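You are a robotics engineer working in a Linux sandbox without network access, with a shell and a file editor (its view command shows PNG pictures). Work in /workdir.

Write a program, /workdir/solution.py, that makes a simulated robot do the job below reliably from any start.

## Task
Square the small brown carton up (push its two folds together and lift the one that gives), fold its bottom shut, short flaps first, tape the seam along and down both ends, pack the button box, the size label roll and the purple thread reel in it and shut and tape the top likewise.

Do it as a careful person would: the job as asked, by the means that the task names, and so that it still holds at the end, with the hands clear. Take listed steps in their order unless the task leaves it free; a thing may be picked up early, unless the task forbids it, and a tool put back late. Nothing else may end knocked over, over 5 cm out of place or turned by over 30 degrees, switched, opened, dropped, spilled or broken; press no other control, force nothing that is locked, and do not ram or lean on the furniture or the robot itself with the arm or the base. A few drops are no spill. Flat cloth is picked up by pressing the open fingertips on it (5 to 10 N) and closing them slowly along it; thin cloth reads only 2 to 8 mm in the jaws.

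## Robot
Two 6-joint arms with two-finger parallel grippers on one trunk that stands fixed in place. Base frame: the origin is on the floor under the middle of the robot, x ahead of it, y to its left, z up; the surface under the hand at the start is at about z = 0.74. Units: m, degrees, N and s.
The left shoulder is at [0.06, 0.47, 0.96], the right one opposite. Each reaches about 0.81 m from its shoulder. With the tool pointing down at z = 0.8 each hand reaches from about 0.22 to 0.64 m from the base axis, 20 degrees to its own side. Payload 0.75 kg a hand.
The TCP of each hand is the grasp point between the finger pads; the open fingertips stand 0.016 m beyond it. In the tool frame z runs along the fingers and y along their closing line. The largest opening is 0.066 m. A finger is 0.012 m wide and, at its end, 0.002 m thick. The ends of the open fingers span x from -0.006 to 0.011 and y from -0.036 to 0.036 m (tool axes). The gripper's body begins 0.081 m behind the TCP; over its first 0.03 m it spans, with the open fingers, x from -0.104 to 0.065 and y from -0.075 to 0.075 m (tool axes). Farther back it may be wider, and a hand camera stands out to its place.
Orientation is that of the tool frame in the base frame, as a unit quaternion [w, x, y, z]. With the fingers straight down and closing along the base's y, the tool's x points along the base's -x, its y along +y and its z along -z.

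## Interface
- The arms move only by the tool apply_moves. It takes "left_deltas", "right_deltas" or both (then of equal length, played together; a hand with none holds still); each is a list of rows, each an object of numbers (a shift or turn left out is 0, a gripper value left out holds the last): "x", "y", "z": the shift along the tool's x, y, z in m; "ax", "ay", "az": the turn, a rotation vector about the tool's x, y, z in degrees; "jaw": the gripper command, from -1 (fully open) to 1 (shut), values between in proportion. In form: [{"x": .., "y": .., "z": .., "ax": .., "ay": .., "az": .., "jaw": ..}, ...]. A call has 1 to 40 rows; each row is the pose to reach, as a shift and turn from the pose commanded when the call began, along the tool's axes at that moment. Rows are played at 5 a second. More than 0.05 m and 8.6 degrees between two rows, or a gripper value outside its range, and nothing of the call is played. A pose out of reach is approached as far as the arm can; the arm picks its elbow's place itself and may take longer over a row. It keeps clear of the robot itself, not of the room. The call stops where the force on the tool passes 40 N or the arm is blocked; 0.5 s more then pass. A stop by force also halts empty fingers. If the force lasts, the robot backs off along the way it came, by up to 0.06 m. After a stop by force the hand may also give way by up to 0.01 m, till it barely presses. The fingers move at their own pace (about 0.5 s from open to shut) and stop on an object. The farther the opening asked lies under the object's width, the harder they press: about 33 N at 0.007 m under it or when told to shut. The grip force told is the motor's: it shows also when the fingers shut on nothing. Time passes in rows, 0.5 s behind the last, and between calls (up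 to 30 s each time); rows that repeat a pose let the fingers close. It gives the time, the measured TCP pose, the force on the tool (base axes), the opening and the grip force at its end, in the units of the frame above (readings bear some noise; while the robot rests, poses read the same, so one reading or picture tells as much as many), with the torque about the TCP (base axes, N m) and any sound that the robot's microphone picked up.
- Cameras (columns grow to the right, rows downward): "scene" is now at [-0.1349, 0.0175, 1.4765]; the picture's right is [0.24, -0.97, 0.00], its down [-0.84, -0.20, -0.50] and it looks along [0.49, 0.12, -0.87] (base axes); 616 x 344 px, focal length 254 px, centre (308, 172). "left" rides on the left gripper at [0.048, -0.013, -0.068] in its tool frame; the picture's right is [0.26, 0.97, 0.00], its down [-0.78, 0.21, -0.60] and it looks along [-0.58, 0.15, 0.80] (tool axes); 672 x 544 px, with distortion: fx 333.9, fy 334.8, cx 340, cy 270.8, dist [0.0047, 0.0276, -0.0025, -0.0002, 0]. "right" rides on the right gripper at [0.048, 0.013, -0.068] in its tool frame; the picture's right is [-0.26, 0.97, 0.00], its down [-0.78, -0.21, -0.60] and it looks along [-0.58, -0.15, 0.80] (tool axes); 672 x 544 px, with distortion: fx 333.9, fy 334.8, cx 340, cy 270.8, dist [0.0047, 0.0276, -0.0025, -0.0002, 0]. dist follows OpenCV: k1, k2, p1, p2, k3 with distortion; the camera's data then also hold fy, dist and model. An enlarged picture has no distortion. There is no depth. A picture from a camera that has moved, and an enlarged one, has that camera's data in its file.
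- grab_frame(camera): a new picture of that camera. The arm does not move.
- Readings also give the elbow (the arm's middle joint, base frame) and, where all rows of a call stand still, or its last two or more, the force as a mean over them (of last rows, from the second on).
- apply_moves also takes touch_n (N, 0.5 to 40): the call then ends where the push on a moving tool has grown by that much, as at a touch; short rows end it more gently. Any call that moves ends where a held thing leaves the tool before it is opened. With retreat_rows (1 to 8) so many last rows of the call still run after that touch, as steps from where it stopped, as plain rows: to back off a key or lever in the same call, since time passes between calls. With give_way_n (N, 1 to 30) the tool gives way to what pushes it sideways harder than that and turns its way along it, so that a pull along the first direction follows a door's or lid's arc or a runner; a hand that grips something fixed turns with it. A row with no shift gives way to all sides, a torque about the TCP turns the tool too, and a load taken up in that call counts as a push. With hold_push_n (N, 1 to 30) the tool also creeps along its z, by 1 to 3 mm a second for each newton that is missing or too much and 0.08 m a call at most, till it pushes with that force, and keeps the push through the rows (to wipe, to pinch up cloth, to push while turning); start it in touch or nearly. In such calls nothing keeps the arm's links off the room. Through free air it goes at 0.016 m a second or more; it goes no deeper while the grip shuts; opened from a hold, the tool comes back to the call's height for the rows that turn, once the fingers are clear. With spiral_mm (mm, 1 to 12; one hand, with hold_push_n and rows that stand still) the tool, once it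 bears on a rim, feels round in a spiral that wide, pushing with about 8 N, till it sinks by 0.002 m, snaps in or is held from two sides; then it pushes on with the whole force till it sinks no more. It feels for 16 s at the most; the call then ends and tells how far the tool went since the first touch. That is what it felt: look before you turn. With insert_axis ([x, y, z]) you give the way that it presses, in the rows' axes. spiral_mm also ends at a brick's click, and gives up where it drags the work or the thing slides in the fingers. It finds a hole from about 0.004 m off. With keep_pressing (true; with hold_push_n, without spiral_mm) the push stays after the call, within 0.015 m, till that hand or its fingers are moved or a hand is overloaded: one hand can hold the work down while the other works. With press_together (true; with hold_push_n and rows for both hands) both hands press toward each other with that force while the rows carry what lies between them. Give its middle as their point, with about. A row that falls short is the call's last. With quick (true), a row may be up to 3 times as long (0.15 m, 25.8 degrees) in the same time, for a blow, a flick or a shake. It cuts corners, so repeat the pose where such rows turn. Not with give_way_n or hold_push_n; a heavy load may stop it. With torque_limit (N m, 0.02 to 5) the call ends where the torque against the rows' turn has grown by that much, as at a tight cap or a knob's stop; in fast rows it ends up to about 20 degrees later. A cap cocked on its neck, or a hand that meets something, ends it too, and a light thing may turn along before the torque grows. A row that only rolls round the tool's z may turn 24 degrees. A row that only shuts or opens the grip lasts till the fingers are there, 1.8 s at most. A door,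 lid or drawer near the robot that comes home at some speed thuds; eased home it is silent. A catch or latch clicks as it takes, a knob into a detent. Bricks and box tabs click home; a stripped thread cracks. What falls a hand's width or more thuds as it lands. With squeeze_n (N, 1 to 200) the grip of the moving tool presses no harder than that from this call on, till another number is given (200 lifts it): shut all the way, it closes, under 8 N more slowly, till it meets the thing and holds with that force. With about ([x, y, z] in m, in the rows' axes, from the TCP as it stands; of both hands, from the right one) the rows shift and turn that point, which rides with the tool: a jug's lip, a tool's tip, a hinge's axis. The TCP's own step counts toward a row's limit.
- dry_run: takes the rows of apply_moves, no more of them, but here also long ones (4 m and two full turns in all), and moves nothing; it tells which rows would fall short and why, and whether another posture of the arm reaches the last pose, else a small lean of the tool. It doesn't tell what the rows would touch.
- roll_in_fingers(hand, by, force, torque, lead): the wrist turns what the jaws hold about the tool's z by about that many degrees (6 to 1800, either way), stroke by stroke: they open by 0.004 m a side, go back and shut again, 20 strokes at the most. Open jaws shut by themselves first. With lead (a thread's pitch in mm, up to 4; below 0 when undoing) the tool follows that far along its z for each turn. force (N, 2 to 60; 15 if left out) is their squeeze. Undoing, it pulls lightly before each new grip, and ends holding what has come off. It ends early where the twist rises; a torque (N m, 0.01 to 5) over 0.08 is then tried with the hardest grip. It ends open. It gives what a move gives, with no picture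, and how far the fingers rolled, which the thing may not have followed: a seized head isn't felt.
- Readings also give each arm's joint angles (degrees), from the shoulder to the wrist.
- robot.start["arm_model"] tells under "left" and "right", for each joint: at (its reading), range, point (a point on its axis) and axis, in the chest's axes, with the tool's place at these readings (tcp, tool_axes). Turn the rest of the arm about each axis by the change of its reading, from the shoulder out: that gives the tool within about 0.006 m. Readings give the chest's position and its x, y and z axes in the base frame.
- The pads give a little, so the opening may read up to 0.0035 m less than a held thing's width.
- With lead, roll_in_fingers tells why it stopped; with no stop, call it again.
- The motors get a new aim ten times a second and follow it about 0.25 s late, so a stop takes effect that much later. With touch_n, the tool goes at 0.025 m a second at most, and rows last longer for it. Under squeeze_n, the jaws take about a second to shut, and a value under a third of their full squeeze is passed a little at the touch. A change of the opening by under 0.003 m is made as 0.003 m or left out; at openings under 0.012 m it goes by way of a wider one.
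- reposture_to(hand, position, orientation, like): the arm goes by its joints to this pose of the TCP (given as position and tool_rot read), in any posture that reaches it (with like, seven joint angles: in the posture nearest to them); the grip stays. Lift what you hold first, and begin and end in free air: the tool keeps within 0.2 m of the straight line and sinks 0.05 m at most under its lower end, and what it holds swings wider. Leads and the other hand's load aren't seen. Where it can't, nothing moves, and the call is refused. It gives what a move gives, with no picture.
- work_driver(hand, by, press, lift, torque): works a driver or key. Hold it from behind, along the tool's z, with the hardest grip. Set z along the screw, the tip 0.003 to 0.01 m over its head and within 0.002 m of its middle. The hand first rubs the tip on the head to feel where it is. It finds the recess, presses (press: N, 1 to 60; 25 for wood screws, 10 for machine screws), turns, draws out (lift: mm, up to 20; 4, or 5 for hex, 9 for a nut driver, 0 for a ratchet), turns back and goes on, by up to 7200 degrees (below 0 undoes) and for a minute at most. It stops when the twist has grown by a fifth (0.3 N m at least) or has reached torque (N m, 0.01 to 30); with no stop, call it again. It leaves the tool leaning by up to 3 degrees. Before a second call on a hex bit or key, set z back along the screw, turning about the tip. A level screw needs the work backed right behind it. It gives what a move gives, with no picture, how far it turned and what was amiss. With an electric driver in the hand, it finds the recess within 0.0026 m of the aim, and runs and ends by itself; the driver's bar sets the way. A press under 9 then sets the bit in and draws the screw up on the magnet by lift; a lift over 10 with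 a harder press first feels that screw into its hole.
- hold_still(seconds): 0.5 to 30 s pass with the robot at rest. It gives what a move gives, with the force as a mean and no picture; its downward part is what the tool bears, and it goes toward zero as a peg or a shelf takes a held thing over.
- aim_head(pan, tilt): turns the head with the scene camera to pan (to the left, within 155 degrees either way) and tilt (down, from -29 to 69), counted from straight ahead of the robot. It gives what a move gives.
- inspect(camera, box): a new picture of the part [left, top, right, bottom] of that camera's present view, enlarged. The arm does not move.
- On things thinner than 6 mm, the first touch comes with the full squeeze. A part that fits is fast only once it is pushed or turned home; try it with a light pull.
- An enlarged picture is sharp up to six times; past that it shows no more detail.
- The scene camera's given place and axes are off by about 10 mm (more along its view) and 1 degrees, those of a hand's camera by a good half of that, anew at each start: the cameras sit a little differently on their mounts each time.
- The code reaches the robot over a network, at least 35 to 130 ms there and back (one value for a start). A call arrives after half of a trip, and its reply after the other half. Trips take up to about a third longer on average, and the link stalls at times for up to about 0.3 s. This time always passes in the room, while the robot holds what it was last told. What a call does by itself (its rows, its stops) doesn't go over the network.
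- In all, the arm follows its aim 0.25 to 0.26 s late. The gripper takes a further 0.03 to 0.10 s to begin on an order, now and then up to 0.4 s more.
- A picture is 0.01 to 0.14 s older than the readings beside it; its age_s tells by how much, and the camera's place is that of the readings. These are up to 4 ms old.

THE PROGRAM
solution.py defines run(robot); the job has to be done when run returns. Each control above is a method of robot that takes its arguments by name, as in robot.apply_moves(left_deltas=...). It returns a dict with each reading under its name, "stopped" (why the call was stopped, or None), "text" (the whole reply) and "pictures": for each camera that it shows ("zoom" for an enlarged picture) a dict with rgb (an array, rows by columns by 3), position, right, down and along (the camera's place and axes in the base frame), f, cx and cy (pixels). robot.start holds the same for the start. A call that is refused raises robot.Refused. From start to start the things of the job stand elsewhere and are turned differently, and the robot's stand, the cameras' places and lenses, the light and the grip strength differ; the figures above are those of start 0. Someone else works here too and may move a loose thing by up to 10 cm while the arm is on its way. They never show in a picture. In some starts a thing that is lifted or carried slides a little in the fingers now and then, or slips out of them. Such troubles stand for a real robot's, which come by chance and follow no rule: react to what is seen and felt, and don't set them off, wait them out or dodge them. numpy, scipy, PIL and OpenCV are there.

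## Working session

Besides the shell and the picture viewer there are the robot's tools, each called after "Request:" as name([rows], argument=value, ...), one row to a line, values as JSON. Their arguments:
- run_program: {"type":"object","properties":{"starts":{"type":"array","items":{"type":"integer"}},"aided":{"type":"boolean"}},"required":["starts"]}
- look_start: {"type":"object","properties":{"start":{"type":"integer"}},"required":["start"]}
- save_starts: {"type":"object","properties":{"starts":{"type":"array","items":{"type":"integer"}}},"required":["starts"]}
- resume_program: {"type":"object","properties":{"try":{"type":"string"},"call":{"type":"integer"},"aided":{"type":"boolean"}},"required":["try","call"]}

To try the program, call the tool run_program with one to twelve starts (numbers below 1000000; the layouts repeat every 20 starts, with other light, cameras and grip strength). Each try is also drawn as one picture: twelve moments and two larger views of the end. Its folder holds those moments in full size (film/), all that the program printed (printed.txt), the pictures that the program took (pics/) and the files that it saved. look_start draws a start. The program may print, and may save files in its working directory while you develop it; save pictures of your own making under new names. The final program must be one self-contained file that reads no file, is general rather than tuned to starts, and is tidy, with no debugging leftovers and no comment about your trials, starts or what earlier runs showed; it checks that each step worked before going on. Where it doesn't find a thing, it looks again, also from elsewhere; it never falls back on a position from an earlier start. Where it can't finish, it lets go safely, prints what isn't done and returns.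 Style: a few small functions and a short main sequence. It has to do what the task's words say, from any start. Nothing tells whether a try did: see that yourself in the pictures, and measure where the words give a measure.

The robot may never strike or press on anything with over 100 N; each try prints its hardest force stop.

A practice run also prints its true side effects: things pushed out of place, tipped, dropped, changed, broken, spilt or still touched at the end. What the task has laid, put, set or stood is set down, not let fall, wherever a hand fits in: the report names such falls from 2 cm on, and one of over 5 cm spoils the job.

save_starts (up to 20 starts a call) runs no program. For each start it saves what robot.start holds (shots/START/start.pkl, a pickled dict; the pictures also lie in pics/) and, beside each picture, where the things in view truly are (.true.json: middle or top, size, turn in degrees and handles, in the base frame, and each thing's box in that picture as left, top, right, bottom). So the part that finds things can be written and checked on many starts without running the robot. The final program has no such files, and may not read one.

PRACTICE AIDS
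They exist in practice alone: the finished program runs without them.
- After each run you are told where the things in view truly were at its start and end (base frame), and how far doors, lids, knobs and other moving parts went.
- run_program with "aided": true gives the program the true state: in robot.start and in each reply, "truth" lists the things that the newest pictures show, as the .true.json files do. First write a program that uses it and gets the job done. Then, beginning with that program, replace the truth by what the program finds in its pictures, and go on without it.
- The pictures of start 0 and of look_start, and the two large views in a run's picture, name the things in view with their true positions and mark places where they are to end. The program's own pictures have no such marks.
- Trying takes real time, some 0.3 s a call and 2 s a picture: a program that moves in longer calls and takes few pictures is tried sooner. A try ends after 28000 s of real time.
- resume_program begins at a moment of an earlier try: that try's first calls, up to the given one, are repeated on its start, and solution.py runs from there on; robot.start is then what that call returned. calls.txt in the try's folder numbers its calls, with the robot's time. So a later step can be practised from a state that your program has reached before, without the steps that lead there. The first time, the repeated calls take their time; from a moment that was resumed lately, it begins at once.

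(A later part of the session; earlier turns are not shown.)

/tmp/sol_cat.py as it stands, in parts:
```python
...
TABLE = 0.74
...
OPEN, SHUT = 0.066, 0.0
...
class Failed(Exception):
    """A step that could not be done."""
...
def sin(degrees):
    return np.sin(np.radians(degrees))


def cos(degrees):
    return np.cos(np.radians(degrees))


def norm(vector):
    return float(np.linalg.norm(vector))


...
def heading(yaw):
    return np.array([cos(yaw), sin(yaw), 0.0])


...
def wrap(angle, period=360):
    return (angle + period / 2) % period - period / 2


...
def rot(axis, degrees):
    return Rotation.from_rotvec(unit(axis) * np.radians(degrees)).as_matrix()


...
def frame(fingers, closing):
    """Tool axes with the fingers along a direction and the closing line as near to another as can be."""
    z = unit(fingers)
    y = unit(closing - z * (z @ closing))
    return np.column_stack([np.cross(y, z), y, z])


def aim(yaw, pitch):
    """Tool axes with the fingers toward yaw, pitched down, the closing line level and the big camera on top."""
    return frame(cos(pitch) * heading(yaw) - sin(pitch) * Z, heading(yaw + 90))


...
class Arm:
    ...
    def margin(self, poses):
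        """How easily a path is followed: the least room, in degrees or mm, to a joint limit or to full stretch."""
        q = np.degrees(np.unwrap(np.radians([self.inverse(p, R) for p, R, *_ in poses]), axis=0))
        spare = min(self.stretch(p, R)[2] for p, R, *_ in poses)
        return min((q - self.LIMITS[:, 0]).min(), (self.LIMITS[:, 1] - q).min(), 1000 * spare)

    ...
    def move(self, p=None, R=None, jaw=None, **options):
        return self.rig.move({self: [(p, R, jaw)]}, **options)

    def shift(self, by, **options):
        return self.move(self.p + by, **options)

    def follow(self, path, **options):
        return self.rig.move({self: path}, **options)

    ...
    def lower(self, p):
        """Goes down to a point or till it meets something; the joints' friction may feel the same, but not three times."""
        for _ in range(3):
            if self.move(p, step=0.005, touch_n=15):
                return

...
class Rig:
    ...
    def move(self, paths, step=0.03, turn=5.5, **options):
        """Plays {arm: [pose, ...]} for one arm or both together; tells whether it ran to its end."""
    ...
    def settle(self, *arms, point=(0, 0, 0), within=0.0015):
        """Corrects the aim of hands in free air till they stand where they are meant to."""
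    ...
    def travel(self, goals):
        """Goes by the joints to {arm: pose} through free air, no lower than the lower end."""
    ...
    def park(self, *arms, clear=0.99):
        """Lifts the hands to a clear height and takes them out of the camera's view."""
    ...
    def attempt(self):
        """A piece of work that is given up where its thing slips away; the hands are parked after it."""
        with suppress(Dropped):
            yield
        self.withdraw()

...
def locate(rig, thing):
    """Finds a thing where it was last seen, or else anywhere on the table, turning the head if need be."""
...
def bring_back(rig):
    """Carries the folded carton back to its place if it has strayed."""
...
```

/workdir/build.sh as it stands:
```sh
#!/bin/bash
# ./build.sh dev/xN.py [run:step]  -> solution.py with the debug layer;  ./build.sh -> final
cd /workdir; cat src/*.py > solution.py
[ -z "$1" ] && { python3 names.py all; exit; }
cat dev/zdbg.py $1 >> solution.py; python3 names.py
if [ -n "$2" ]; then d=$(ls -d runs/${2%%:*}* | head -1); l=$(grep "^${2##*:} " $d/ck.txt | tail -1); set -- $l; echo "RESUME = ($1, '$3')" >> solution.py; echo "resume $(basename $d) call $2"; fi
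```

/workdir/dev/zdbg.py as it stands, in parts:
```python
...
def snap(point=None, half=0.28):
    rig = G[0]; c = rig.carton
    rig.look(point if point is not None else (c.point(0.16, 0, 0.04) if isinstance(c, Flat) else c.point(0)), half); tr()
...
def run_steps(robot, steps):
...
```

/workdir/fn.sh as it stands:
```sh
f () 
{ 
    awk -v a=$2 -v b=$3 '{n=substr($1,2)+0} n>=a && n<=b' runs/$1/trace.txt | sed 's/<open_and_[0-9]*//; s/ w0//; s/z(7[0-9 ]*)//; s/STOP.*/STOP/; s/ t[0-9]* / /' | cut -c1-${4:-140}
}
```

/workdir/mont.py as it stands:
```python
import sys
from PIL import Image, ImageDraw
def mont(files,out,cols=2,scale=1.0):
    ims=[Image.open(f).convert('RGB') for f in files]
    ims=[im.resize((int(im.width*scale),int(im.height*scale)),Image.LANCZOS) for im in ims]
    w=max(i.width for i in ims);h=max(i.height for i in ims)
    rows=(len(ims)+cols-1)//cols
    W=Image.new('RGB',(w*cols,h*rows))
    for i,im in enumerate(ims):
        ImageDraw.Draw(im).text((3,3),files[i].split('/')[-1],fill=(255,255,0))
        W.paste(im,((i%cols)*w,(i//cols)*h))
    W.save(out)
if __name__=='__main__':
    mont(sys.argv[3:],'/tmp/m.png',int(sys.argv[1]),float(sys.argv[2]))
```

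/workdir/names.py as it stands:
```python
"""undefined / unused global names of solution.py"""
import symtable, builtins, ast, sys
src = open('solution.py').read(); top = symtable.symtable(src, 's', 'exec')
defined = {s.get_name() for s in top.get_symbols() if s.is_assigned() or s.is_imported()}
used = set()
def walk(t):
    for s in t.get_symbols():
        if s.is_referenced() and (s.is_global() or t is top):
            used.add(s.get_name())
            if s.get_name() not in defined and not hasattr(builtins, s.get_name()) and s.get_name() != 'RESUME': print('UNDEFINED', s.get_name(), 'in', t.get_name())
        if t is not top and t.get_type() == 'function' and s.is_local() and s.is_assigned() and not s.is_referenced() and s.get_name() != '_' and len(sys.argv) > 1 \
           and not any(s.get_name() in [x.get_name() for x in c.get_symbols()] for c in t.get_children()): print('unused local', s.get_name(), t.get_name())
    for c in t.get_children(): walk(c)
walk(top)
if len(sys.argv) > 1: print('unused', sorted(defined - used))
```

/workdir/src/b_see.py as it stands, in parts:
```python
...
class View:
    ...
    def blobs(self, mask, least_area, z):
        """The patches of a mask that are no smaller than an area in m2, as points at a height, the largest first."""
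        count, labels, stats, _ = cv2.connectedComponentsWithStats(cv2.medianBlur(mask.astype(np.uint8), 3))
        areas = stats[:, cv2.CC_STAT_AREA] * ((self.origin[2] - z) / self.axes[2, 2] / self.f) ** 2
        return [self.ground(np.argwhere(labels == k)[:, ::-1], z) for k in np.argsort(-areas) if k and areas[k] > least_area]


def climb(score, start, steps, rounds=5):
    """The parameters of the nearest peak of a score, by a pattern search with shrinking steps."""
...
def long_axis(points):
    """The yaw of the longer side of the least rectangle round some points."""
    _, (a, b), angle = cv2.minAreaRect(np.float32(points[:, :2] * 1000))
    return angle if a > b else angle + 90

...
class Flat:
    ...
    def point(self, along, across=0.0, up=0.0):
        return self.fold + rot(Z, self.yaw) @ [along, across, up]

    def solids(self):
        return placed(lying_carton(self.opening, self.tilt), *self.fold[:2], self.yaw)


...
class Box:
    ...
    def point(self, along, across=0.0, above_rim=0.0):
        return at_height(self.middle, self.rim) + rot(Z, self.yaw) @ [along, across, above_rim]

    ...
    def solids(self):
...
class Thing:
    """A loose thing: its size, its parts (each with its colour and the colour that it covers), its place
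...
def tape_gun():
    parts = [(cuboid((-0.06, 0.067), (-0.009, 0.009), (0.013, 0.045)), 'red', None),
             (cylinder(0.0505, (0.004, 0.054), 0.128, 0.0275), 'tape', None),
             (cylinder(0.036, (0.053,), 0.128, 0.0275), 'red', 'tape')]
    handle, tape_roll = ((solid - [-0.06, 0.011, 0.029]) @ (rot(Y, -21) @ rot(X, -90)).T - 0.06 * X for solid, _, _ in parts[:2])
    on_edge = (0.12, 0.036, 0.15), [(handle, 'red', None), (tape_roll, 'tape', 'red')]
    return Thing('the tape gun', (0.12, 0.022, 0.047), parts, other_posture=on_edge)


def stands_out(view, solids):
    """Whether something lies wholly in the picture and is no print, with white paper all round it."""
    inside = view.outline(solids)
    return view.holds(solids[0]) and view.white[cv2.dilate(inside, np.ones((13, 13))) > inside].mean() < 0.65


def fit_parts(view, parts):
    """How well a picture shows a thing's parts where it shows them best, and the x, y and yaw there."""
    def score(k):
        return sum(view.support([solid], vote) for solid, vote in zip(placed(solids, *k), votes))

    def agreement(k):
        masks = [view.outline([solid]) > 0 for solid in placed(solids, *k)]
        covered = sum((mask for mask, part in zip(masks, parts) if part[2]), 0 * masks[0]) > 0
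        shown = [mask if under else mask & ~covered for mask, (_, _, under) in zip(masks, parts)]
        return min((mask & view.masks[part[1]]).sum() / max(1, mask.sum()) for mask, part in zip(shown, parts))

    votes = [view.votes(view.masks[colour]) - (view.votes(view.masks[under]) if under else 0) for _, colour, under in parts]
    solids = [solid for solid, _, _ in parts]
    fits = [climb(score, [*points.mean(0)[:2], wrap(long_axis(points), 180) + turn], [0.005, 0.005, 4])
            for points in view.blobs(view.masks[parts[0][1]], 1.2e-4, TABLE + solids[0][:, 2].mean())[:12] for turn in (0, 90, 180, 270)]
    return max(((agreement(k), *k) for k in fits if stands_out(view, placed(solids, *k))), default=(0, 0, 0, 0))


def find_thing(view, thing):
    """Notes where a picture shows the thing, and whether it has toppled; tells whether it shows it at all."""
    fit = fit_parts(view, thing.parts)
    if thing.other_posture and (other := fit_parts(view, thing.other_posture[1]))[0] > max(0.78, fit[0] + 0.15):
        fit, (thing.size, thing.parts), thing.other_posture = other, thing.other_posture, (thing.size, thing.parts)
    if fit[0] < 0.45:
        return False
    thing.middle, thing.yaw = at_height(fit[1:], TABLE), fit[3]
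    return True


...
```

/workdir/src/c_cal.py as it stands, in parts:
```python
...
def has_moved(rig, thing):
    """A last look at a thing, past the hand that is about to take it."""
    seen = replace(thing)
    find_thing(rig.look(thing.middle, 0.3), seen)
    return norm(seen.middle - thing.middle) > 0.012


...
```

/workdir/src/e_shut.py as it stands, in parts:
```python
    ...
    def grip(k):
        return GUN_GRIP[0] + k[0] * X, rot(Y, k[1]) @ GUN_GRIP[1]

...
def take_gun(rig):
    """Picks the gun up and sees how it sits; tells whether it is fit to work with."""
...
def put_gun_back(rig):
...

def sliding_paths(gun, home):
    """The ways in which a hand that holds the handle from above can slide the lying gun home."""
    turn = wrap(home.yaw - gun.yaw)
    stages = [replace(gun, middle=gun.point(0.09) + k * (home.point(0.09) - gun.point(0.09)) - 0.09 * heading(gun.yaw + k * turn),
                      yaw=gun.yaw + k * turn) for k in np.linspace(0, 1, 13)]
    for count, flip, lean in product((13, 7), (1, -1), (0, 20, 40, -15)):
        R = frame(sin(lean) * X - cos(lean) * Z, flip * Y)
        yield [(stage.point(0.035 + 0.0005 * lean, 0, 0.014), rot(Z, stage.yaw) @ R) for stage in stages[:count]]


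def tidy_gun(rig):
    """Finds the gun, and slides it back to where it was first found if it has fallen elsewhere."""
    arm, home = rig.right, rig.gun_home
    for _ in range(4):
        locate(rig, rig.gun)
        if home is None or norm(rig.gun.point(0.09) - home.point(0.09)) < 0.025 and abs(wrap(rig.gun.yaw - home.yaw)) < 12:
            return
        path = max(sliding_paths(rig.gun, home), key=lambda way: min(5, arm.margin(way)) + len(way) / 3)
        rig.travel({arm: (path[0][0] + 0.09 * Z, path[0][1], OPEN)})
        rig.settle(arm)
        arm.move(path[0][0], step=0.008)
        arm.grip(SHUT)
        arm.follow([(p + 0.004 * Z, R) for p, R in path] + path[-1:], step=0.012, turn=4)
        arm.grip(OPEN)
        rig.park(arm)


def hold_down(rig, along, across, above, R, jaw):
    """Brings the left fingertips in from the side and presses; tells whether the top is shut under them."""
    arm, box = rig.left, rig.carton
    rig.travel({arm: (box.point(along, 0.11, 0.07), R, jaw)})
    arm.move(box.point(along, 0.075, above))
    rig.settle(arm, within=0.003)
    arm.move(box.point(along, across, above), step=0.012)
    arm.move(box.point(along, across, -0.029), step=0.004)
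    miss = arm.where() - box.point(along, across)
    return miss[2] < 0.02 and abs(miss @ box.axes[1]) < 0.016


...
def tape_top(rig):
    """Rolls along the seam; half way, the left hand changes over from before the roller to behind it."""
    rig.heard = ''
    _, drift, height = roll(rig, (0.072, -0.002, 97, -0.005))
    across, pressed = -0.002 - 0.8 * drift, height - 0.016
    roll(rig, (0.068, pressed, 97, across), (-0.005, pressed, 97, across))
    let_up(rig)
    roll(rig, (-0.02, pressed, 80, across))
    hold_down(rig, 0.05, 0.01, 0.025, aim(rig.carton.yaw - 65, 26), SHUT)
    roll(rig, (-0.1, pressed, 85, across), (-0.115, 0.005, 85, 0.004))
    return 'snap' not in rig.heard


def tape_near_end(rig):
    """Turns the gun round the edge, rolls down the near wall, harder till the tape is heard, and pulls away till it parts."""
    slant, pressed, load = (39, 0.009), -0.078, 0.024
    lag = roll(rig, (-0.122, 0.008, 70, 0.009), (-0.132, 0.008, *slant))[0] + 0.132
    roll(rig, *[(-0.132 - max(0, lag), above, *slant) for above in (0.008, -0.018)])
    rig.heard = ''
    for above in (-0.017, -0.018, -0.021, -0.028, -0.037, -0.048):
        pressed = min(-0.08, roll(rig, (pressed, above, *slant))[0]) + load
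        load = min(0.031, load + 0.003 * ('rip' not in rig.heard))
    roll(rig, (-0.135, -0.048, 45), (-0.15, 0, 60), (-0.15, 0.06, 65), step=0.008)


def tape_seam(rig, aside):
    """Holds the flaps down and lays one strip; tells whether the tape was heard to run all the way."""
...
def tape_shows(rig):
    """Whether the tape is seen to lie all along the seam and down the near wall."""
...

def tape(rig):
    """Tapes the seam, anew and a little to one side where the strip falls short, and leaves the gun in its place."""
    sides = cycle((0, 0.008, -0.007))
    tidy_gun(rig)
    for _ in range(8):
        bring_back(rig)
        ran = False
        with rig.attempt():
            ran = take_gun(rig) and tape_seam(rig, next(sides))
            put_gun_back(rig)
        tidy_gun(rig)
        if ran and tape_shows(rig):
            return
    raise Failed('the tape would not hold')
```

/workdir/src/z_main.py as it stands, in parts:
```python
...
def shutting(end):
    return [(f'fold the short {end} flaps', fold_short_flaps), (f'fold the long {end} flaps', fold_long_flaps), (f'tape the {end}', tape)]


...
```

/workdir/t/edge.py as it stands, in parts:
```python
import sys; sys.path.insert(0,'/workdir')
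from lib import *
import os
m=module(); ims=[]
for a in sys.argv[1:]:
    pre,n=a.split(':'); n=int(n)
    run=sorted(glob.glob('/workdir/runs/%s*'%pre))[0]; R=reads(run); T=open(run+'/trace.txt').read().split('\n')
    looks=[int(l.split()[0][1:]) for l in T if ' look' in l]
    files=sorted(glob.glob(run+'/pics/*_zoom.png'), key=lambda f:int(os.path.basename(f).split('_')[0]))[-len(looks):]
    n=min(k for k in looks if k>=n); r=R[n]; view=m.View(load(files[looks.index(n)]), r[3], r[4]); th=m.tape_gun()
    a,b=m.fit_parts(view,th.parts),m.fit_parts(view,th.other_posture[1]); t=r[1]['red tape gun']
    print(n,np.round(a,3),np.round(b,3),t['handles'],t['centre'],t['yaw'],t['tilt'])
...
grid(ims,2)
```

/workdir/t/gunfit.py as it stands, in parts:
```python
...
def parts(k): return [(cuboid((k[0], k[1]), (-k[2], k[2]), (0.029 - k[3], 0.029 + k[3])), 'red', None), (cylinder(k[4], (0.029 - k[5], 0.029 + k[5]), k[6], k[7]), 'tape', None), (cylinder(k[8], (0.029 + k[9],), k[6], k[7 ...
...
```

View /tmp/m.png

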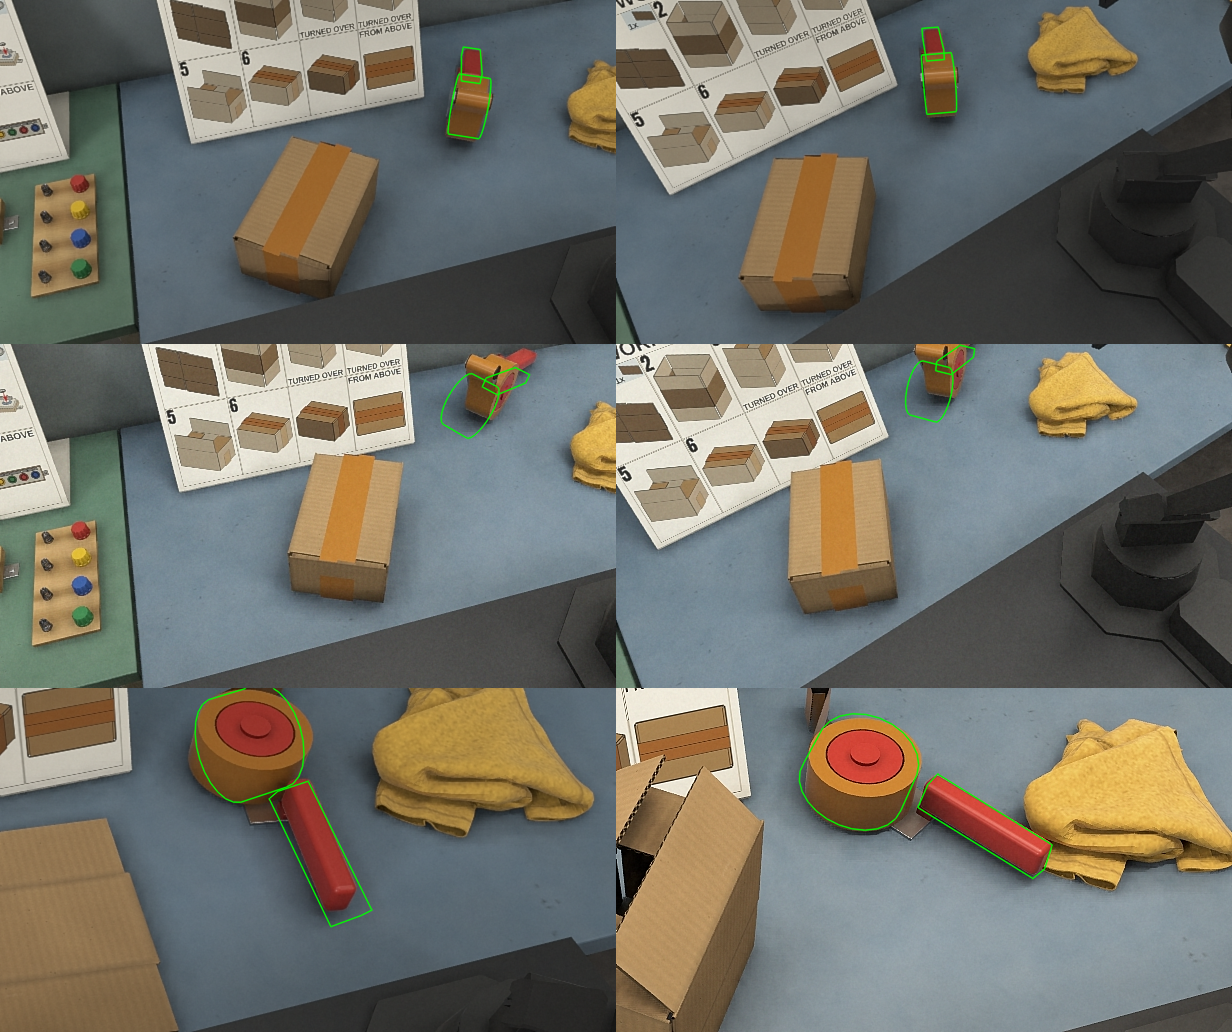

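```bash
cd /workdir && python3 - <<'E'
p='src/b_see.py'; s=open(p).read()
old=s[s.index("    handle, tape_roll = (("):s.index("def stands_out")]
new='''    handle, tape_roll = ((solid - [0.128, 0.0275, 0.029]) @ (rot(Y, -21) @ rot(X, -90)).T + 0.0505 * Z for solid, _, _ in parts[:2])
    on_edge = (0.1, 0.05, 0.15), [(tape_roll, 'tape', 'red'), (handle, 'red', None)]
    return Thing('the tape gun', (0.12, 0.022, 0.047), parts, other_posture=on_edge)


'''
s=s.replace(old,new).replace("> max(0.78, fit[0] + 0.15)","> max(0.55, fit[0] + 0.15)")
open(p,'w').write(s)
p='src/c_cal.py'; s=open(p).read()
s=s.replace("    seen = replace(thing)\n","    seen = replace(thing, other_posture=None)\n")
open(p,'w').write(s)
E
python3 t/edge.py 094_start24:581 094_start24:584 087_start45:828 087_start45:831 094_start24:43  094_start22:253; grep -n "gun\|GRIP" runs/094_start22/log.txt | head -20; . ./fn.sh; f 094_start22 253 268 120; f 094_start22 273 285 220 | grep -v "box\|park"
```

```text
581 [  0.      0.777   0.171 385.411] [  0.715   0.477  -0.426 152.039] [[0.58, -0.491, 0.772]] [0.499, -0.444, 0.789] 150.0 90
584 [  0.      0.611  -0.495 149.316] [  0.745   0.478  -0.425 150.735] [[0.58, -0.491, 0.772]] [0.499, -0.444, 0.789] 150.0 90
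828 [  0.      0.617  -0.575 -35.173] [  0.535   0.62   -0.525 121.448] [[0.681, -0.634, 0.772]] [0.624, -0.56, 0.789] 128.0 90
831 [0 0 0 0] [  0.      0.686  -0.12  174.044] [[0.681, -0.634, 0.772]] [0.624, -0.56, 0.789] 128.0 90
43 [ 0.929  0.361 -0.499 -8.412] [0 0 0 0] [[0.349, -0.502, 0.769]] [0.444, -0.5, 0.769] -9.0 0
253 [ 0.809  0.432 -0.46  31.327] [ 0.522  0.511 -0.358 50.088] [[0.427, -0.465, 0.769]] [0.499, -0.403, 0.769] 30.0 0
8:    the tape gun (423 -401) 10 err (5 5)
46:    the tape gun (422 -401) 10 err (4 5)
50:    the tape gun (432 -460) 31 err (5 5)
51:    the tape gun (419 -398) 9 err (4 5)
53:    GRIP False 5 -30
54:    GRIP False 5 -28
55:    the tape gun (446 -397) 8 err (4 6)
57:    GRIP True 4 -13
62:    GRIP True -8 -12
63:    the tape gun (420 -402) 7 err (5 5)
109:    the tape gun (419 -402) 7 err (4 5)
111:    GRIP True 2 -12
119:    GRIP True -8 -11
120:    the tape gun (419 -396) 6 err (4 8)
#253 look396<locate819
#254 travel350<tidy_gun1348 |R (456 -443 838) e(-6 -1 -6) F(-8 -1 1) w66
#255 settle338<tidy_gun1349 |R (461 -443 842) e(-1 -1 -2) F(-8 -2 -1) w66
#256 settle338<tidy_gun1349 |R (462 -441 844) e(0 1 0) F(-10 -2 1) w66
#257 tidy_gun1350<tape1468 |R (464 -440 755) e(1 2 1) F(1 0 3) w66
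#258 grip255<tidy_gun1351 |R (464 -441 754) e(1 1 0) F(4 0 4) w22
#259 tidy_gun1352<tape1468 |R (458 -395 755) e(2 0 1) F(-5 -1 3) w22
#260 grip255<tidy_gun1353 |R (459 -395 755) e(2 0 1) F(-4 -2 3) w66
#261 park355<tidy_gun1354 |R (459 -394 893) e(2 2 -1) F(0 -1 -5) w66
#262 travel350<park356 |R (268 -538 1060) e(-2 2 0) F(5 -1 4) w66
#263 look396<locate819
#264 look396<see_box856
#265 travel350<take_gun1305 |R (439 -675 1010) e(-3 -1 -7) F(3 0 4) w66
#266 travel350<take_gun1305 |R (473 -390 822) e(-4 0 -4) F(3 -1 2) w66
#267 take_gun1306<tape1466 |R (472 -388 790) e(-5 1 -6) F(-7 0 4) w66
#268 settle338<take_gun1307 |R (478 -388 795) e(1 1 -1) F(-2 1 -6) w66
#273 travel350<take_gun1314 |R (424 -627 947) e(-6 2 -11) F(0 1 -10) w22 ROLLER est(472 -514 59) true(474 -478 -41)
#274 travel350<take_gun1314 |R (417 -449 1113) e(-4 -1 -12) F(1 2 -9) w22 ROLLER est(302 -247 37) true(284 -166 60)
#275 see_grip1293<take_gun1315 |R (368 -312 1039) e(-2 -2 -9) F(0 -1 1) w22 ROLLER est(120 -172 -41) true(110 -102 -18)
#276 look396<see_grip1294
#277 see_grip1293<put_gun_b1319 |R (365 -310 1038) e(-6 0 -11) F(0 1 2) w22 ROLLER est(110 -84 -26) true(105 -101 -20)
#278 look396<see_grip1294
#279 put_gun_b1321<tape1467 |R (421 -449 1111) e(-1 -2 -14) F(-6 4 -9) w22 ROLLER est(292 -163 49) true(290 -176 54)
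#280 travel350<put_gun_b1322 |R (514 -379 1062) e(-2 0 -14) F(0 -2 0) w22 ROLLER est(251 53 129) true(215 33 137)
#281 travel350<put_gun_b1322 |R (508 -389 865) e(-5 -2 -12) F(1 -2 -1) w22
#282 travel350<put_gun_b1322 |R (481 -390 819) e(-5 0 -7) F(2 1 1) w22
#283 settle338<put_gun_b1323 |R (480 -391 822) e(-5 0 -4) F(-2 1 -12) w22
#284 settle338<put_gun_b1323 |R (485 -391 825) e(-1 0 -1) F(-3 1 -11) w22
#285 put_gun_b1324<tape1467 |R (505 -388 778) e(20 3 27) F(-13 -1 26) w22
```

```bash
cd /workdir && python3 - <<'E'
p='src/e_shut.py'; s=open(p).read()
old=s[s.index("def tidy_gun"):s.index("def hold_down")]
new='''def slide_home(rig, gun):
    arm = rig.right
    path = max(sliding_paths(gun, rig.gun_home), key=lambda way: min(5, arm.margin(way)) + len(way) / 3)
    rig.travel({arm: (path[0][0] + 0.09 * Z, path[0][1], OPEN)})
    rig.settle(arm)
    arm.move(path[0][0], step=0.008)
    arm.grip(SHUT)
    arm.follow([(p + 0.004 * Z, R) for p, R in path] + path[-1:], step=0.012, turn=4)
    arm.grip(OPEN)
    rig.park(arm)


def tip_over(rig, gun):
    """Pushes the gun, which has landed on its edge, back on to its side."""
    ways = [[(gun.point(0, across, up), aim(yaw, pitch), SHUT) for across, up in ((0.075, 0.2), (0.075, 0.085), (-0.04, 0.085))]
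            for pitch in (85, 65) for yaw in (0, -40, 40)]
    path = max(ways, key=lambda way: min(5, rig.right.margin(way)))
    rig.travel({rig.right: path[0]})
    rig.right.follow(path[1:], step=0.008)
    rig.park(rig.right)


def tidy_gun(rig):
    """Finds the gun, and brings it back to how it was first found if it has fallen elsewhere."""
    gun, home = rig.gun, rig.gun_home
    for _ in range(5):
        locate(rig, gun)
        if home and gun.size != home.size:
            tip_over(rig, gun)
        elif home and (norm(gun.point(0.09) - home.point(0.09)) > 0.025 or abs(wrap(gun.yaw - home.yaw)) > 12):
            slide_home(rig, gun)
        else:
            return


'''
s=s.replace(old,new)
old=s[s.index("def tape(rig)"):]
new='''def tape(rig):
    """Tapes the seam, anew and a little to one side where the strip falls short."""
    sides = cycle((0, 0.008, -0.007))
    for _ in range(8):
        tidy_gun(rig)
        bring_back(rig)
        ran = False
        with rig.attempt():
            ran = take_gun(rig) and tape_seam(rig, next(sides))
            put_gun_back(rig)
        if ran and tape_shows(rig):
            return
    raise Failed('the tape would not hold')
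'''
s=s.replace(old,new)
s=s.replace("slant, pressed, load = (39, 0.009), -0.078, 0.024","slant, pressed, load = (39, 0.011), -0.078, 0.024")
s=s.replace("(-0.122, 0.008, 70, 0.009), (-0.132, 0.008, *slant)","(-0.122, 0.008, 70, 0.011), (-0.132, 0.008, *slant)")
s=s.replace("(-0.115, 0.005, 85, 0.004))","(-0.115, 0.005, 85, 0.006))")
open(p,'w').write(s)
p='src/z_main.py'; s=open(p).read()
s=s.replace('''    return [(f'fold the short {end} flaps', fold_short_flaps), (f'fold the long {end} flaps', fold_long_flaps), (f'tape the {end}', tape)]''','''    return [(f'fold the short {end} flaps', fold_short_flaps), (f'fold the long {end} flaps', fold_long_flaps),
            (f'tape the {end}', tape), ('leave the tape gun in its place', tidy_gun)]''')
open(p,'w').write(s)
E
cat > dev/x5.py <<'E'
def fix(rig):
    rig.gun.other_posture = tape_gun().other_posture
    rig.right.jaw = OPEN
    tidy_gun(rig)
def look(rig):
    snap(rig.gun.middle, half=0.4)
def run(robot):
    global RESUME
    RESUME = (0, RESUME[1])
    run_steps(robot, [fix, look])
E
./build.sh dev/x5.py 094_start24:13 | tail -1; grep -n "^57[5-9]\|^ *57[5-9]" runs/094_start24/calls.txt | cut -c1-120
```

```text
resume 094_start24 call 498
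575:575 1452.2 s apply_moves
576:576 1455.0 s apply_moves
577:577 1455.8 s reposture_to
578:578 1455.9 s inspect
579:579 1457.0 s aim_head
```

Request:
resume_program(try="094_start24", call=577, aided=true)

```text
start 24: the program ran to its end; ended at 1557 s after 39 calls; force stops 5, the hardest at 40 N; side effects: none; picture: runs/095_start24/film.png
truly, at the start (base frame, m): small brown carton middle [0.355, -0.105, 0.742], turned -96.0 degrees; button box middle [0.285, 0.063, 0.756], turned -98.0 degrees; small brown carton inside top [0.313, -0.101, 0.808], turned -96.0 degrees; size label roll middle [0.39, 0.071, 0.755], turned 93.0 degrees; purple thread reel middle [0.518, 0.095, 0.769], turned -23.0 degrees; small brown carton back wall middle [0.342, -0.235, 0.75], turned to 178.0 degrees (shut 90.0, open 0.0); green thumb knob middle [0.349, 0.21, 0.757], turned -90.0 degrees; blue thumb knob middle [0.401, 0.21, 0.757], turned -90.0 degrees; small brown carton back bottom flap middle [0.261, -0.226, 0.75], turned to 0.0 degrees (shut 90.0, open 0.0); small brown carton back top flap middle [0.423, -0.243, 0.75], turned to 0.0 degrees (shut 90.0, open 0.0); yellow thumb knob middle [0.453, 0.21, 0.757], turned -90.0 degrees; tension spring middle [0.349, 0.26, 0.757], turned -90.0 degrees; tension spring middle [0.401, 0.26, 0.757], turned -90.0 degrees; spring peg board middle [0.427, 0.235, 0.747], turned -90.0 degrees; small brown carton left wall middle [0.358, -0.075, 0.748], turned to 2.0 degrees (shut 90.0, open 0.0); small brown carton front bottom flap middle [0.274, -0.097, 0.742], turned to 0.0 degrees (shut 90.0, open 0.0)
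truly, at the end (base frame, m): small brown carton middle [0.366, -0.068, 0.79], turned -37.0 degrees; button box middle [0.307, -0.078, 0.763], turned -130.0 degrees; size label roll middle [0.372, -0.123, 0.762], turned 56.0 degrees; purple thread reel middle [0.32, -0.153, 0.774], turned 46.0 degrees; tension spring middle [0.349, 0.26, 0.757], turned -90.0 degrees; eyelet bar middle [0.362, 0.44, 0.75], turned -88.0 degrees; tension spring middle [0.401, 0.26, 0.757], turned -90.0 degrees; green thumb knob middle [0.349, 0.21, 0.757], turned -90.0 degrees; blue thumb knob middle [0.401, 0.21, 0.757], turned -90.0 degrees; tension spring middle [0.453, 0.26, 0.757], turned -90.0 degrees; spring peg board middle [0.427, 0.235, 0.747], turned -90.0 degrees; yellow thumb knob middle [0.453, 0.21, 0.757], turned -90.0 degrees; yellow t-shirt middle [0.436, -0.707, 0.763], its own corners (two of the hem, then the upper outer ends) [[0.347, -0.727, 0.742], [0.417, -0.786, 0.755], [0.492, -0.795, 0.751], [0.401, -0.606, 0.741]], the middle of its top edge [0.543, -0.74, 0.754], 24% lying open; tension spring middle [0.505, 0.26, 0.757], turned -90.0 degrees; red thumb knob middle [0.505, 0.21, 0.757], turned -90.0 degrees; red tape gun middle [0.546, -0.394, 0.794], turned 79.0 degrees
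truly, parts that move: small brown carton back wall turns from 90 (shut) to 0 (open) degrees: 178 at the start, 47.5 to 178 on the way, 92.7 at the end; small brown carton back bottom flap turns from 90 (shut) to 0 (open) degrees: 0 at the start, -1.3 to 90.4 on the way, 90 at the end; small brown carton back top flap turns from 90 (shut) to 0 (open) degrees: 0 at the start, -1.7 to 90.4 on the way, 89.9 at the end; small brown carton left wall turns from 90 (shut) to 0 (open) degrees: 2 at the start, 2 to 132.5 on the way, 87.3 at the end; small brown carton front bottom flap turns from 90 (shut) to 0 (open) degrees: 0 at the start, -1.6 to 90.4 on the way, 90 at the end; small brown carton left bottom flap turns from 90 (shut) to 0 (open) degrees: 0 at the start, -1.1 to 140.9 on the way, 89.7 at the end; small brown carton left top flap turns from 90 (shut) to 0 (open) degrees: 0 at the start, -0.2 to 141.9 on the way, 90 at the end; small brown carton front top flap turns from 90 (shut) to 0 (open) degrees: 0 at the start, -1.6 to 90.4 on the way, 90.4 at the end
```

```bash
cd /workdir && . ./fn.sh; cut -c1-120 runs/095_start24/log.txt; f 095_start24 1 39 110; python3 mont.py 3 0.66 $(ls runs/095_start24/pics/*zoom.png | sort -t/ -k4 -n | tail -6)
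```

```text
== 0 fix #498 t=1456
    the tape gun (477 -426) 153 err (-103 65)
    the tape gun (539 -353) 121 err (-51 119)
  #514 STOP stopped in row 2 (right hand): the force on the tool passed its limit at 40 N (the readings are from after t
    the tape gun (553 -355) 84 err (17 132)
  #520 STOP stopped in row 28 (right hand): the force on the tool passed its limit at 40 N (the readings are from after 
    the tape gun (553 -355) 85 err (17 132)
  #526 STOP stopped in row 28 (right hand): the force on the tool passed its limit at 40 N (the readings are from after 
    the tape gun (553 -355) 84 err (17 132)
  #532 STOP stopped in row 28 (right hand): the force on the tool passed its limit at 40 N (the readings are from after 
     true (366 -68 790) yaw -37.0 tilt 90 z [0.742, 0.838];babof=90.0 batf=89.9 baw=92.7 fbof=90.0 ftf=90.4 lbof=89.7 lt
== 1 look #535 t=1556
     true (366 -68 790) yaw -37.0 tilt 90 z [0.742, 0.838];babof=90.0 batf=89.9 baw=92.7 fbof=90.0 ftf=90.4 lbof=89.7 lt
     true (366 -68 790) yaw -37.0 tilt 90 z [0.742, 0.838];babof=90.0 batf=89.9 baw=92.7 fbof=90.0 ftf=90.4 lbof=89.7 lt
== end #536 t=1556
```

View /tmp/m.png

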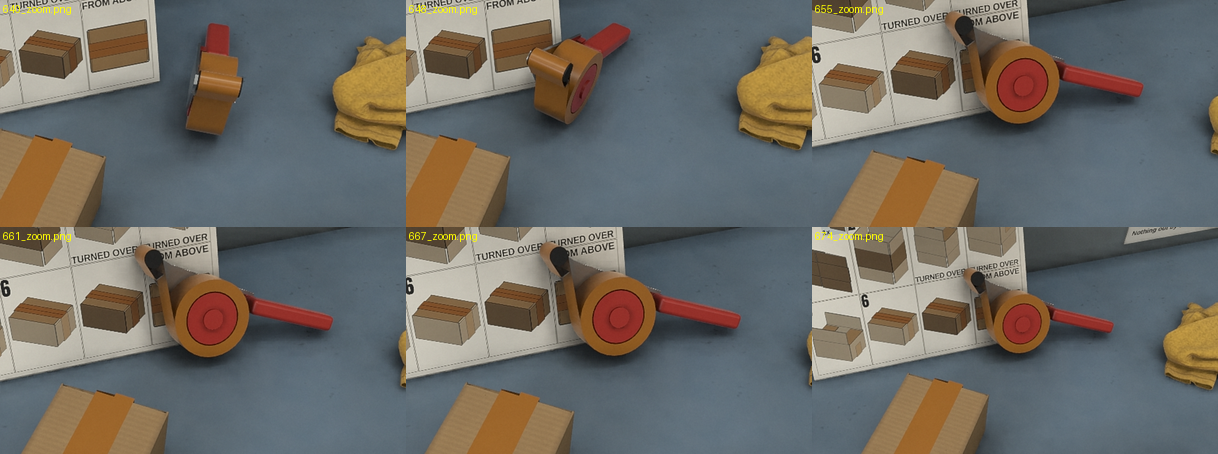

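```bash
cd /workdir && python3 - <<'E'
p='src/e_shut.py'; s=open(p).read()
old=s[s.index("def sliding_paths"):s.index("def hold_down")]
new='''def sliding_paths(gun, home):
    """The ways in which a hand that holds the handle from above can slide the gun home, and tip it if it is on edge."""
    turn, on_edge = wrap(home.yaw - gun.yaw), gun.size != home.size
    stages = [replace(gun, middle=gun.point(0.09) + k * (home.point(0.09) - gun.point(0.09)) - 0.09 * heading(gun.yaw + k * turn),
                      yaw=gun.yaw + k * turn) for k in np.linspace(0, 1, 13)]
    for count, flip, lean in product((13, 7), (1, -1), (0, 20, 40, -15)):
        along, R, last = 0.035 + 0.0005 * lean, frame(sin(lean) * X - cos(lean) * Z, flip * Y), stages[count - 1]
        yield [(stage.point(along, 0, 0.014 + 0.016 * on_edge), rot(Z, stage.yaw) @ R) for stage in stages[:count]] \\
            + [(last.point(along, -0.02, 0.036), rot(Z, last.yaw) @ rot(X, 55) @ R)] * on_edge


def tidy_gun(rig):
    """Finds the gun, and slides it back to where it was first found if it has fallen elsewhere."""
    arm, gun, home = rig.right, rig.gun, rig.gun_home
    for _ in range(4):
        locate(rig, gun)
        if not home or gun.size == home.size and norm(gun.point(0.09) - home.point(0.09)) < 0.025 and abs(wrap(gun.yaw - home.yaw)) < 12:
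            return
        path = max(sliding_paths(gun, home), key=lambda way: min(5, arm.margin(way)) + len(way) / 3)
        rig.travel({arm: (path[0][0] + 0.09 * Z, path[0][1], OPEN)})
        rig.settle(arm)
        arm.lower(path[0][0])
        arm.grip(SHUT)
        arm.follow([(p + 0.004 * Z, R) for p, R in path] + path[-1:], step=0.012, turn=4)
        arm.grip(OPEN)
        arm.shift(-0.06 * arm.R[:, 2], step=0.012)
        rig.park(arm)


'''
s=s.replace(old,new)
open(p,'w').write(s)
p='src/b_see.py'; s=open(p).read()
old=s[s.index("    handle, tape_roll = (("):s.index("def stands_out")]
new='''    handle, tape_roll = ((solid - [0, 0, 0.029]) @ (rot(Y, -21) @ rot(X, -90)).T + 0.031 * Z for solid, _, _ in parts[:2])
    on_edge = (0.12, 0.036, 0.15), [(tape_roll, 'tape', 'red'), (handle, 'red', None)]
    return Thing('the tape gun', (0.12, 0.022, 0.047), parts, other_posture=on_edge)


'''
s=s.replace(old,new)
old=s[s.index("    fits = [climb(score, [*points.mean(0)[:2]"):s.index("    return max(((agreement(k)")]
new='''    first, fits = solids[0].mean(0), []
    for points in view.blobs(view.masks[parts[0][1]], 1.2e-4, TABLE + first[2])[:12]:
        for yaw in wrap(long_axis(points), 180) + np.arange(0, 360, 90):
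            fits.append(climb(score, [*(points.mean(0) - rot(Z, yaw) @ first)[:2], yaw], [0.005, 0.005, 4]))
'''
s=s.replace(old,new)
open(p,'w').write(s)
E
sed -n '/^def stands_out/,/^def leaflet/p' src/b_see.py; python3 t/edge.py 094_start24:581 094_start24:584 087_start45:828 094_start24:43  094_start22:253;  ./build.sh dev/x5.py 094_start24:13 | tail -1
```

```text
def stands_out(view, solids):
    """Whether something lies wholly in the picture and is no print, with white paper all round it."""
    inside = view.outline(solids)
    return view.holds(solids[0]) and view.white[cv2.dilate(inside, np.ones((13, 13))) > inside].mean() < 0.65


def fit_parts(view, parts):
    """How well a picture shows a thing's parts where it shows them best, and the x, y and yaw there."""
    def score(k):
        return sum(view.support([solid], vote) for solid, vote in zip(placed(solids, *k), votes))

    def agreement(k):
        masks = [view.outline([solid]) > 0 for solid in placed(solids, *k)]
        covered = sum((mask for mask, part in zip(masks, parts) if part[2]), 0 * masks[0]) > 0
        shown = [mask if under else mask & ~covered for mask, (_, _, under) in zip(masks, parts)]
        return min((mask & view.masks[part[1]]).sum() / max(1, mask.sum()) for mask, part in zip(shown, parts))

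    votes = [view.votes(view.masks[colour]) - (view.votes(view.masks[under]) if under else 0) for _, colour, under in parts]
    solids = [solid for solid, _, _ in parts]
    first, fits = solids[0].mean(0), []
    for points in view.blobs(view.masks[parts[0][1]], 1.2e-4, TABLE + first[2])[:12]:
        for yaw in wrap(long_axis(points), 180) + np.arange(0, 360, 90):
            fits.append(climb(score, [*(points.mean(0) - rot(Z, yaw) @ first)[:2], yaw], [0.005, 0.005, 4]))
    return max(((agreement(k), *k) for k in fits if stands_out(view, placed(solids, *k))), default=(0, 0, 0, 0))


def find_thing(view, thing):
    """Notes where a picture shows the thing, and whether it has toppled; tells whether it shows it at all."""
    fit = fit_parts(view, thing.parts)
    if thing.other_posture and (other := fit_parts(view, thing.other_posture[1]))[0] > max(0.55, fit[0] + 0.15):
        fit, (thing.size, thing.parts), thing.other_posture = other, thing.other_posture, (thing.size, thing.parts)
    if fit[0] < 0.45:
        return False
    thing.middle, thing.yaw = at_height(fit[1:], TABLE), fit[3]
    return True


def leaflet_front(view, carton):
581 [  0.      0.739   0.159 373.411] [  0.697   0.593  -0.483 153.746] [[0.58, -0.491, 0.772]] [0.499, -0.444, 0.789] 150.0 90
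584 [  0.      0.611  -0.494 149.816] [  0.751   0.592  -0.485 151.556] [[0.58, -0.491, 0.772]] [0.499, -0.444, 0.789] 150.0 90
828 [  0.      0.776   0.15  374.122] [  0.303   0.7    -0.626 129.308] [[0.681, -0.634, 0.772]] [0.624, -0.56, 0.789] 128.0 90
43 [ 0.932  0.361 -0.499 -8.412] [0 0 0 0] [[0.349, -0.502, 0.769]] [0.444, -0.5, 0.769] -9.0 0
253 [ 0.808  0.434 -0.462 32.327] [ 0.519  0.427 -0.457 50.338] [[0.427, -0.465, 0.769]] [0.499, -0.403, 0.769] 30.0 0
resume 094_start24 call 498
```

Request:
resume_program(try="094_start24", call=577, aided=true)

```text
start 24: the program ran to its end; ended at 1557 s after 45 calls; force stops 0; side effects: none; picture: runs/096_start24/film.png
truly, at the start (base frame, m): small brown carton middle [0.355, -0.105, 0.742], turned -96.0 degrees; button box middle [0.285, 0.063, 0.756], turned -98.0 degrees; small brown carton inside top [0.313, -0.101, 0.808], turned -96.0 degrees; size label roll middle [0.39, 0.071, 0.755], turned 93.0 degrees; purple thread reel middle [0.518, 0.095, 0.769], turned -23.0 degrees; small brown carton back wall middle [0.342, -0.235, 0.75], turned to 178.0 degrees (shut 90.0, open 0.0); green thumb knob middle [0.349, 0.21, 0.757], turned -90.0 degrees; blue thumb knob middle [0.401, 0.21, 0.757], turned -90.0 degrees; small brown carton back bottom flap middle [0.261, -0.226, 0.75], turned to 0.0 degrees (shut 90.0, open 0.0); small brown carton back top flap middle [0.423, -0.243, 0.75], turned to 0.0 degrees (shut 90.0, open 0.0); yellow thumb knob middle [0.453, 0.21, 0.757], turned -90.0 degrees; tension spring middle [0.349, 0.26, 0.757], turned -90.0 degrees; tension spring middle [0.401, 0.26, 0.757], turned -90.0 degrees; spring peg board middle [0.427, 0.235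, 0.747], turned -90.0 degrees; small brown carton left wall middle [0.358, -0.075, 0.748], turned to 2.0 degrees (shut 90.0, open 0.0); small brown carton front bottom flap middle [0.274, -0.097, 0.742], turned to 0.0 degrees (shut 90.0, open 0.0)
truly, at the end (base frame, m): small brown carton middle [0.366, -0.068, 0.79], turned -37.0 degrees; tension spring middle [0.349, 0.26, 0.757], turned -90.0 degrees; eyelet bar middle [0.362, 0.44, 0.75], turned -88.0 degrees; tension spring middle [0.401, 0.26, 0.757], turned -90.0 degrees; green thumb knob middle [0.349, 0.21, 0.757], turned -90.0 degrees; blue thumb knob middle [0.401, 0.21, 0.757], turned -90.0 degrees; red tape gun middle [0.447, -0.5, 0.769], turned -10.0 degrees; tension spring middle [0.453, 0.26, 0.757], turned -90.0 degrees; spring peg board middle [0.427, 0.235, 0.747], turned -90.0 degrees; yellow thumb knob middle [0.453, 0.21, 0.757], turned -90.0 degrees; yellow t-shirt middle [0.435, -0.707, 0.763], its own corners (two of the hem, then the upper outer ends) [[0.347, -0.727, 0.742], [0.418, -0.786, 0.755], [0.492, -0.795, 0.751], [0.4, -0.606, 0.741]], the middle of its top edge [0.543, -0.74, 0.754], 24% lying open; tension spring middle [0.505, 0.26, 0.757], turned -90.0 degrees; red thumb knob middle [0.505, 0.21, 0.757], turned -90.0 degrees
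truly, parts that move: small brown carton back wall turns from 90 (shut) to 0 (open) degrees: 178 at the start, 92.7 to 178 on the way, 92.7 at the end; small brown carton back bottom flap turns from 90 (shut) to 0 (open) degrees: 0 at the start, 0 to 90 on the way, 90 at the end; small brown carton back top flap turns from 90 (shut) to 0 (open) degrees: 0 at the start, 0 to 89.9 on the way, 89.9 at the end; small brown carton left wall turns from 90 (shut) to 0 (open) degrees: 2 at the start, 2 to 2 on the way, 2 at the end; small brown carton front bottom flap turns from 90 (shut) to 0 (open) degrees: 0 at the start, 0 to 0 on the way, 0 at the end; small brown carton right wall turns from 90 (shut) to 0 (open) degrees: 87.3 at the start, 87.3 to 87.3 on the way, 87.3 at the end; small brown carton right top flap turns from 90 (shut) to 0 (open) degrees: 90.3 at the start, 90.3 to 90.3 on the way, 90.3 at the end
```

```bash
cd /workdir && . ./fn.sh; cut -c1-120 runs/096_start24/log.txt; f 096_start24 498 560 110 | grep -v "park\|settle\|head"; python3 mont.py 3 0.66 $(ls runs/096_start24/pics/*zoom.png | sort -t/ -k4 -n | tail -3)
```

```text
== 0 fix #498 t=1456
    the tape gun (592 -484) 153 err (12 7)
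    the tape gun (335 -546) 0 err (-2 9)
    the tape gun (388 -501) -9 err (12 4)
    the tape gun (364 -497) -9 err (12 4)
     true (366 -68 790) yaw -37.0 tilt 90 z [0.742, 0.838];babof=90.0 batf=89.9 baw=92.7 fbof=90.0 ftf=53.1 lbof=89.6 lt
== 1 look #541 t=1555
     true (366 -68 790) yaw -37.0 tilt 90 z [0.742, 0.838];babof=90.0 batf=89.9 baw=92.7 fbof=90.0 ftf=53.1 lbof=89.6 lt
     true (366 -68 790) yaw -37.0 tilt 90 z [0.742, 0.838];babof=90.0 batf=89.9 baw=92.7 fbof=90.0 ftf=53.1 lbof=89.6 lt
== end #542 t=1555
#499 look396<locate833 || (366 -68 790) y-37 t90  babof=90 batf=47 fbof=90 ftf=53 lbof=90 ltf=88 lw=87 rbof=90
#502 look396<overview388
#503 look396<locate837
#506 travel350<tidy_gun1363 |R (552 -473 861) e(-3 0 -7) F(-11 1 0) w66 || (366 -68 790) y-37 t90  babof=90 ba
#507 travel350<tidy_gun1363 |R (558 -468 852) e(-2 0 -8) F(-10 -1 1) w66
#510 lower246<tidy_gun1365 |R (560 -468 774) e(0 0 4) F(1 0 3) w66
#511 grip255<tidy_gun1366 |R (560 -468 772) e(0 1 2) F(-5 0 3) w44
#512 tidy_gun1367<fix1805 |R (453 -526 780) e(2 5 6) F(10 0 -5) w34
#513 tidy_gun1367<fix1805 |R (398 -516 786) e(3 -2 9) F(-6 2 3) w34
#514 tidy_gun1367<fix1805 |R (395 -523 782) e(2 1 6) F(-6 5 3) w34
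#515 grip255<tidy_gun1368 |R (397 -524 781) e(4 0 5) F(-4 2 2) w66
#516 tidy_gun1369<fix1805 |R (388 -571 817) e(3 1 7) F(-1 2 -5) w66
#519 look396<locate833
#520 travel350<tidy_gun1363 |R (367 -546 857) e(-3 0 -3) F(0 -2 3) w66
#523 lower246<tidy_gun1365 |R (369 -545 771) e(-1 0 1) F(1 -1 4) w66
#524 grip255<tidy_gun1366 |R (369 -545 769) e(-2 0 -1) F(-4 -1 4) w24
#525 tidy_gun1367<fix1805 |R (395 -524 776) e(2 0 0) F(-7 5 4) w22
#526 grip255<tidy_gun1368 |R (396 -523 776) e(3 1 0) F(-4 3 4) w66
#527 tidy_gun1369<fix1805 |R (388 -569 809) e(2 4 -1) F(0 1 -6) w66
#530 look396<locate833
#531 travel350<tidy_gun1363 |R (419 -508 840) e(-3 -1 -4) F(-8 0 1) w66
#534 lower246<tidy_gun1365 |R (422 -506 755) e(-1 1 1) F(2 -1 3) w66
#535 grip255<tidy_gun1366 |R (420 -506 753) e(-3 1 -1) F(-3 -1 3) w22
#536 tidy_gun1367<fix1805 |R (396 -503 755) e(0 1 1) F(2 1 2) w22
#537 grip255<tidy_gun1368 |R (395 -504 754) e(-1 0 0) F(2 0 1) w66
#538 tidy_gun1369<fix1805 |R (397 -503 815) e(1 1 1) F(-1 2 -6) w66
#541 look396<locate833
#542 look396<snap1708
#543 wait307
```

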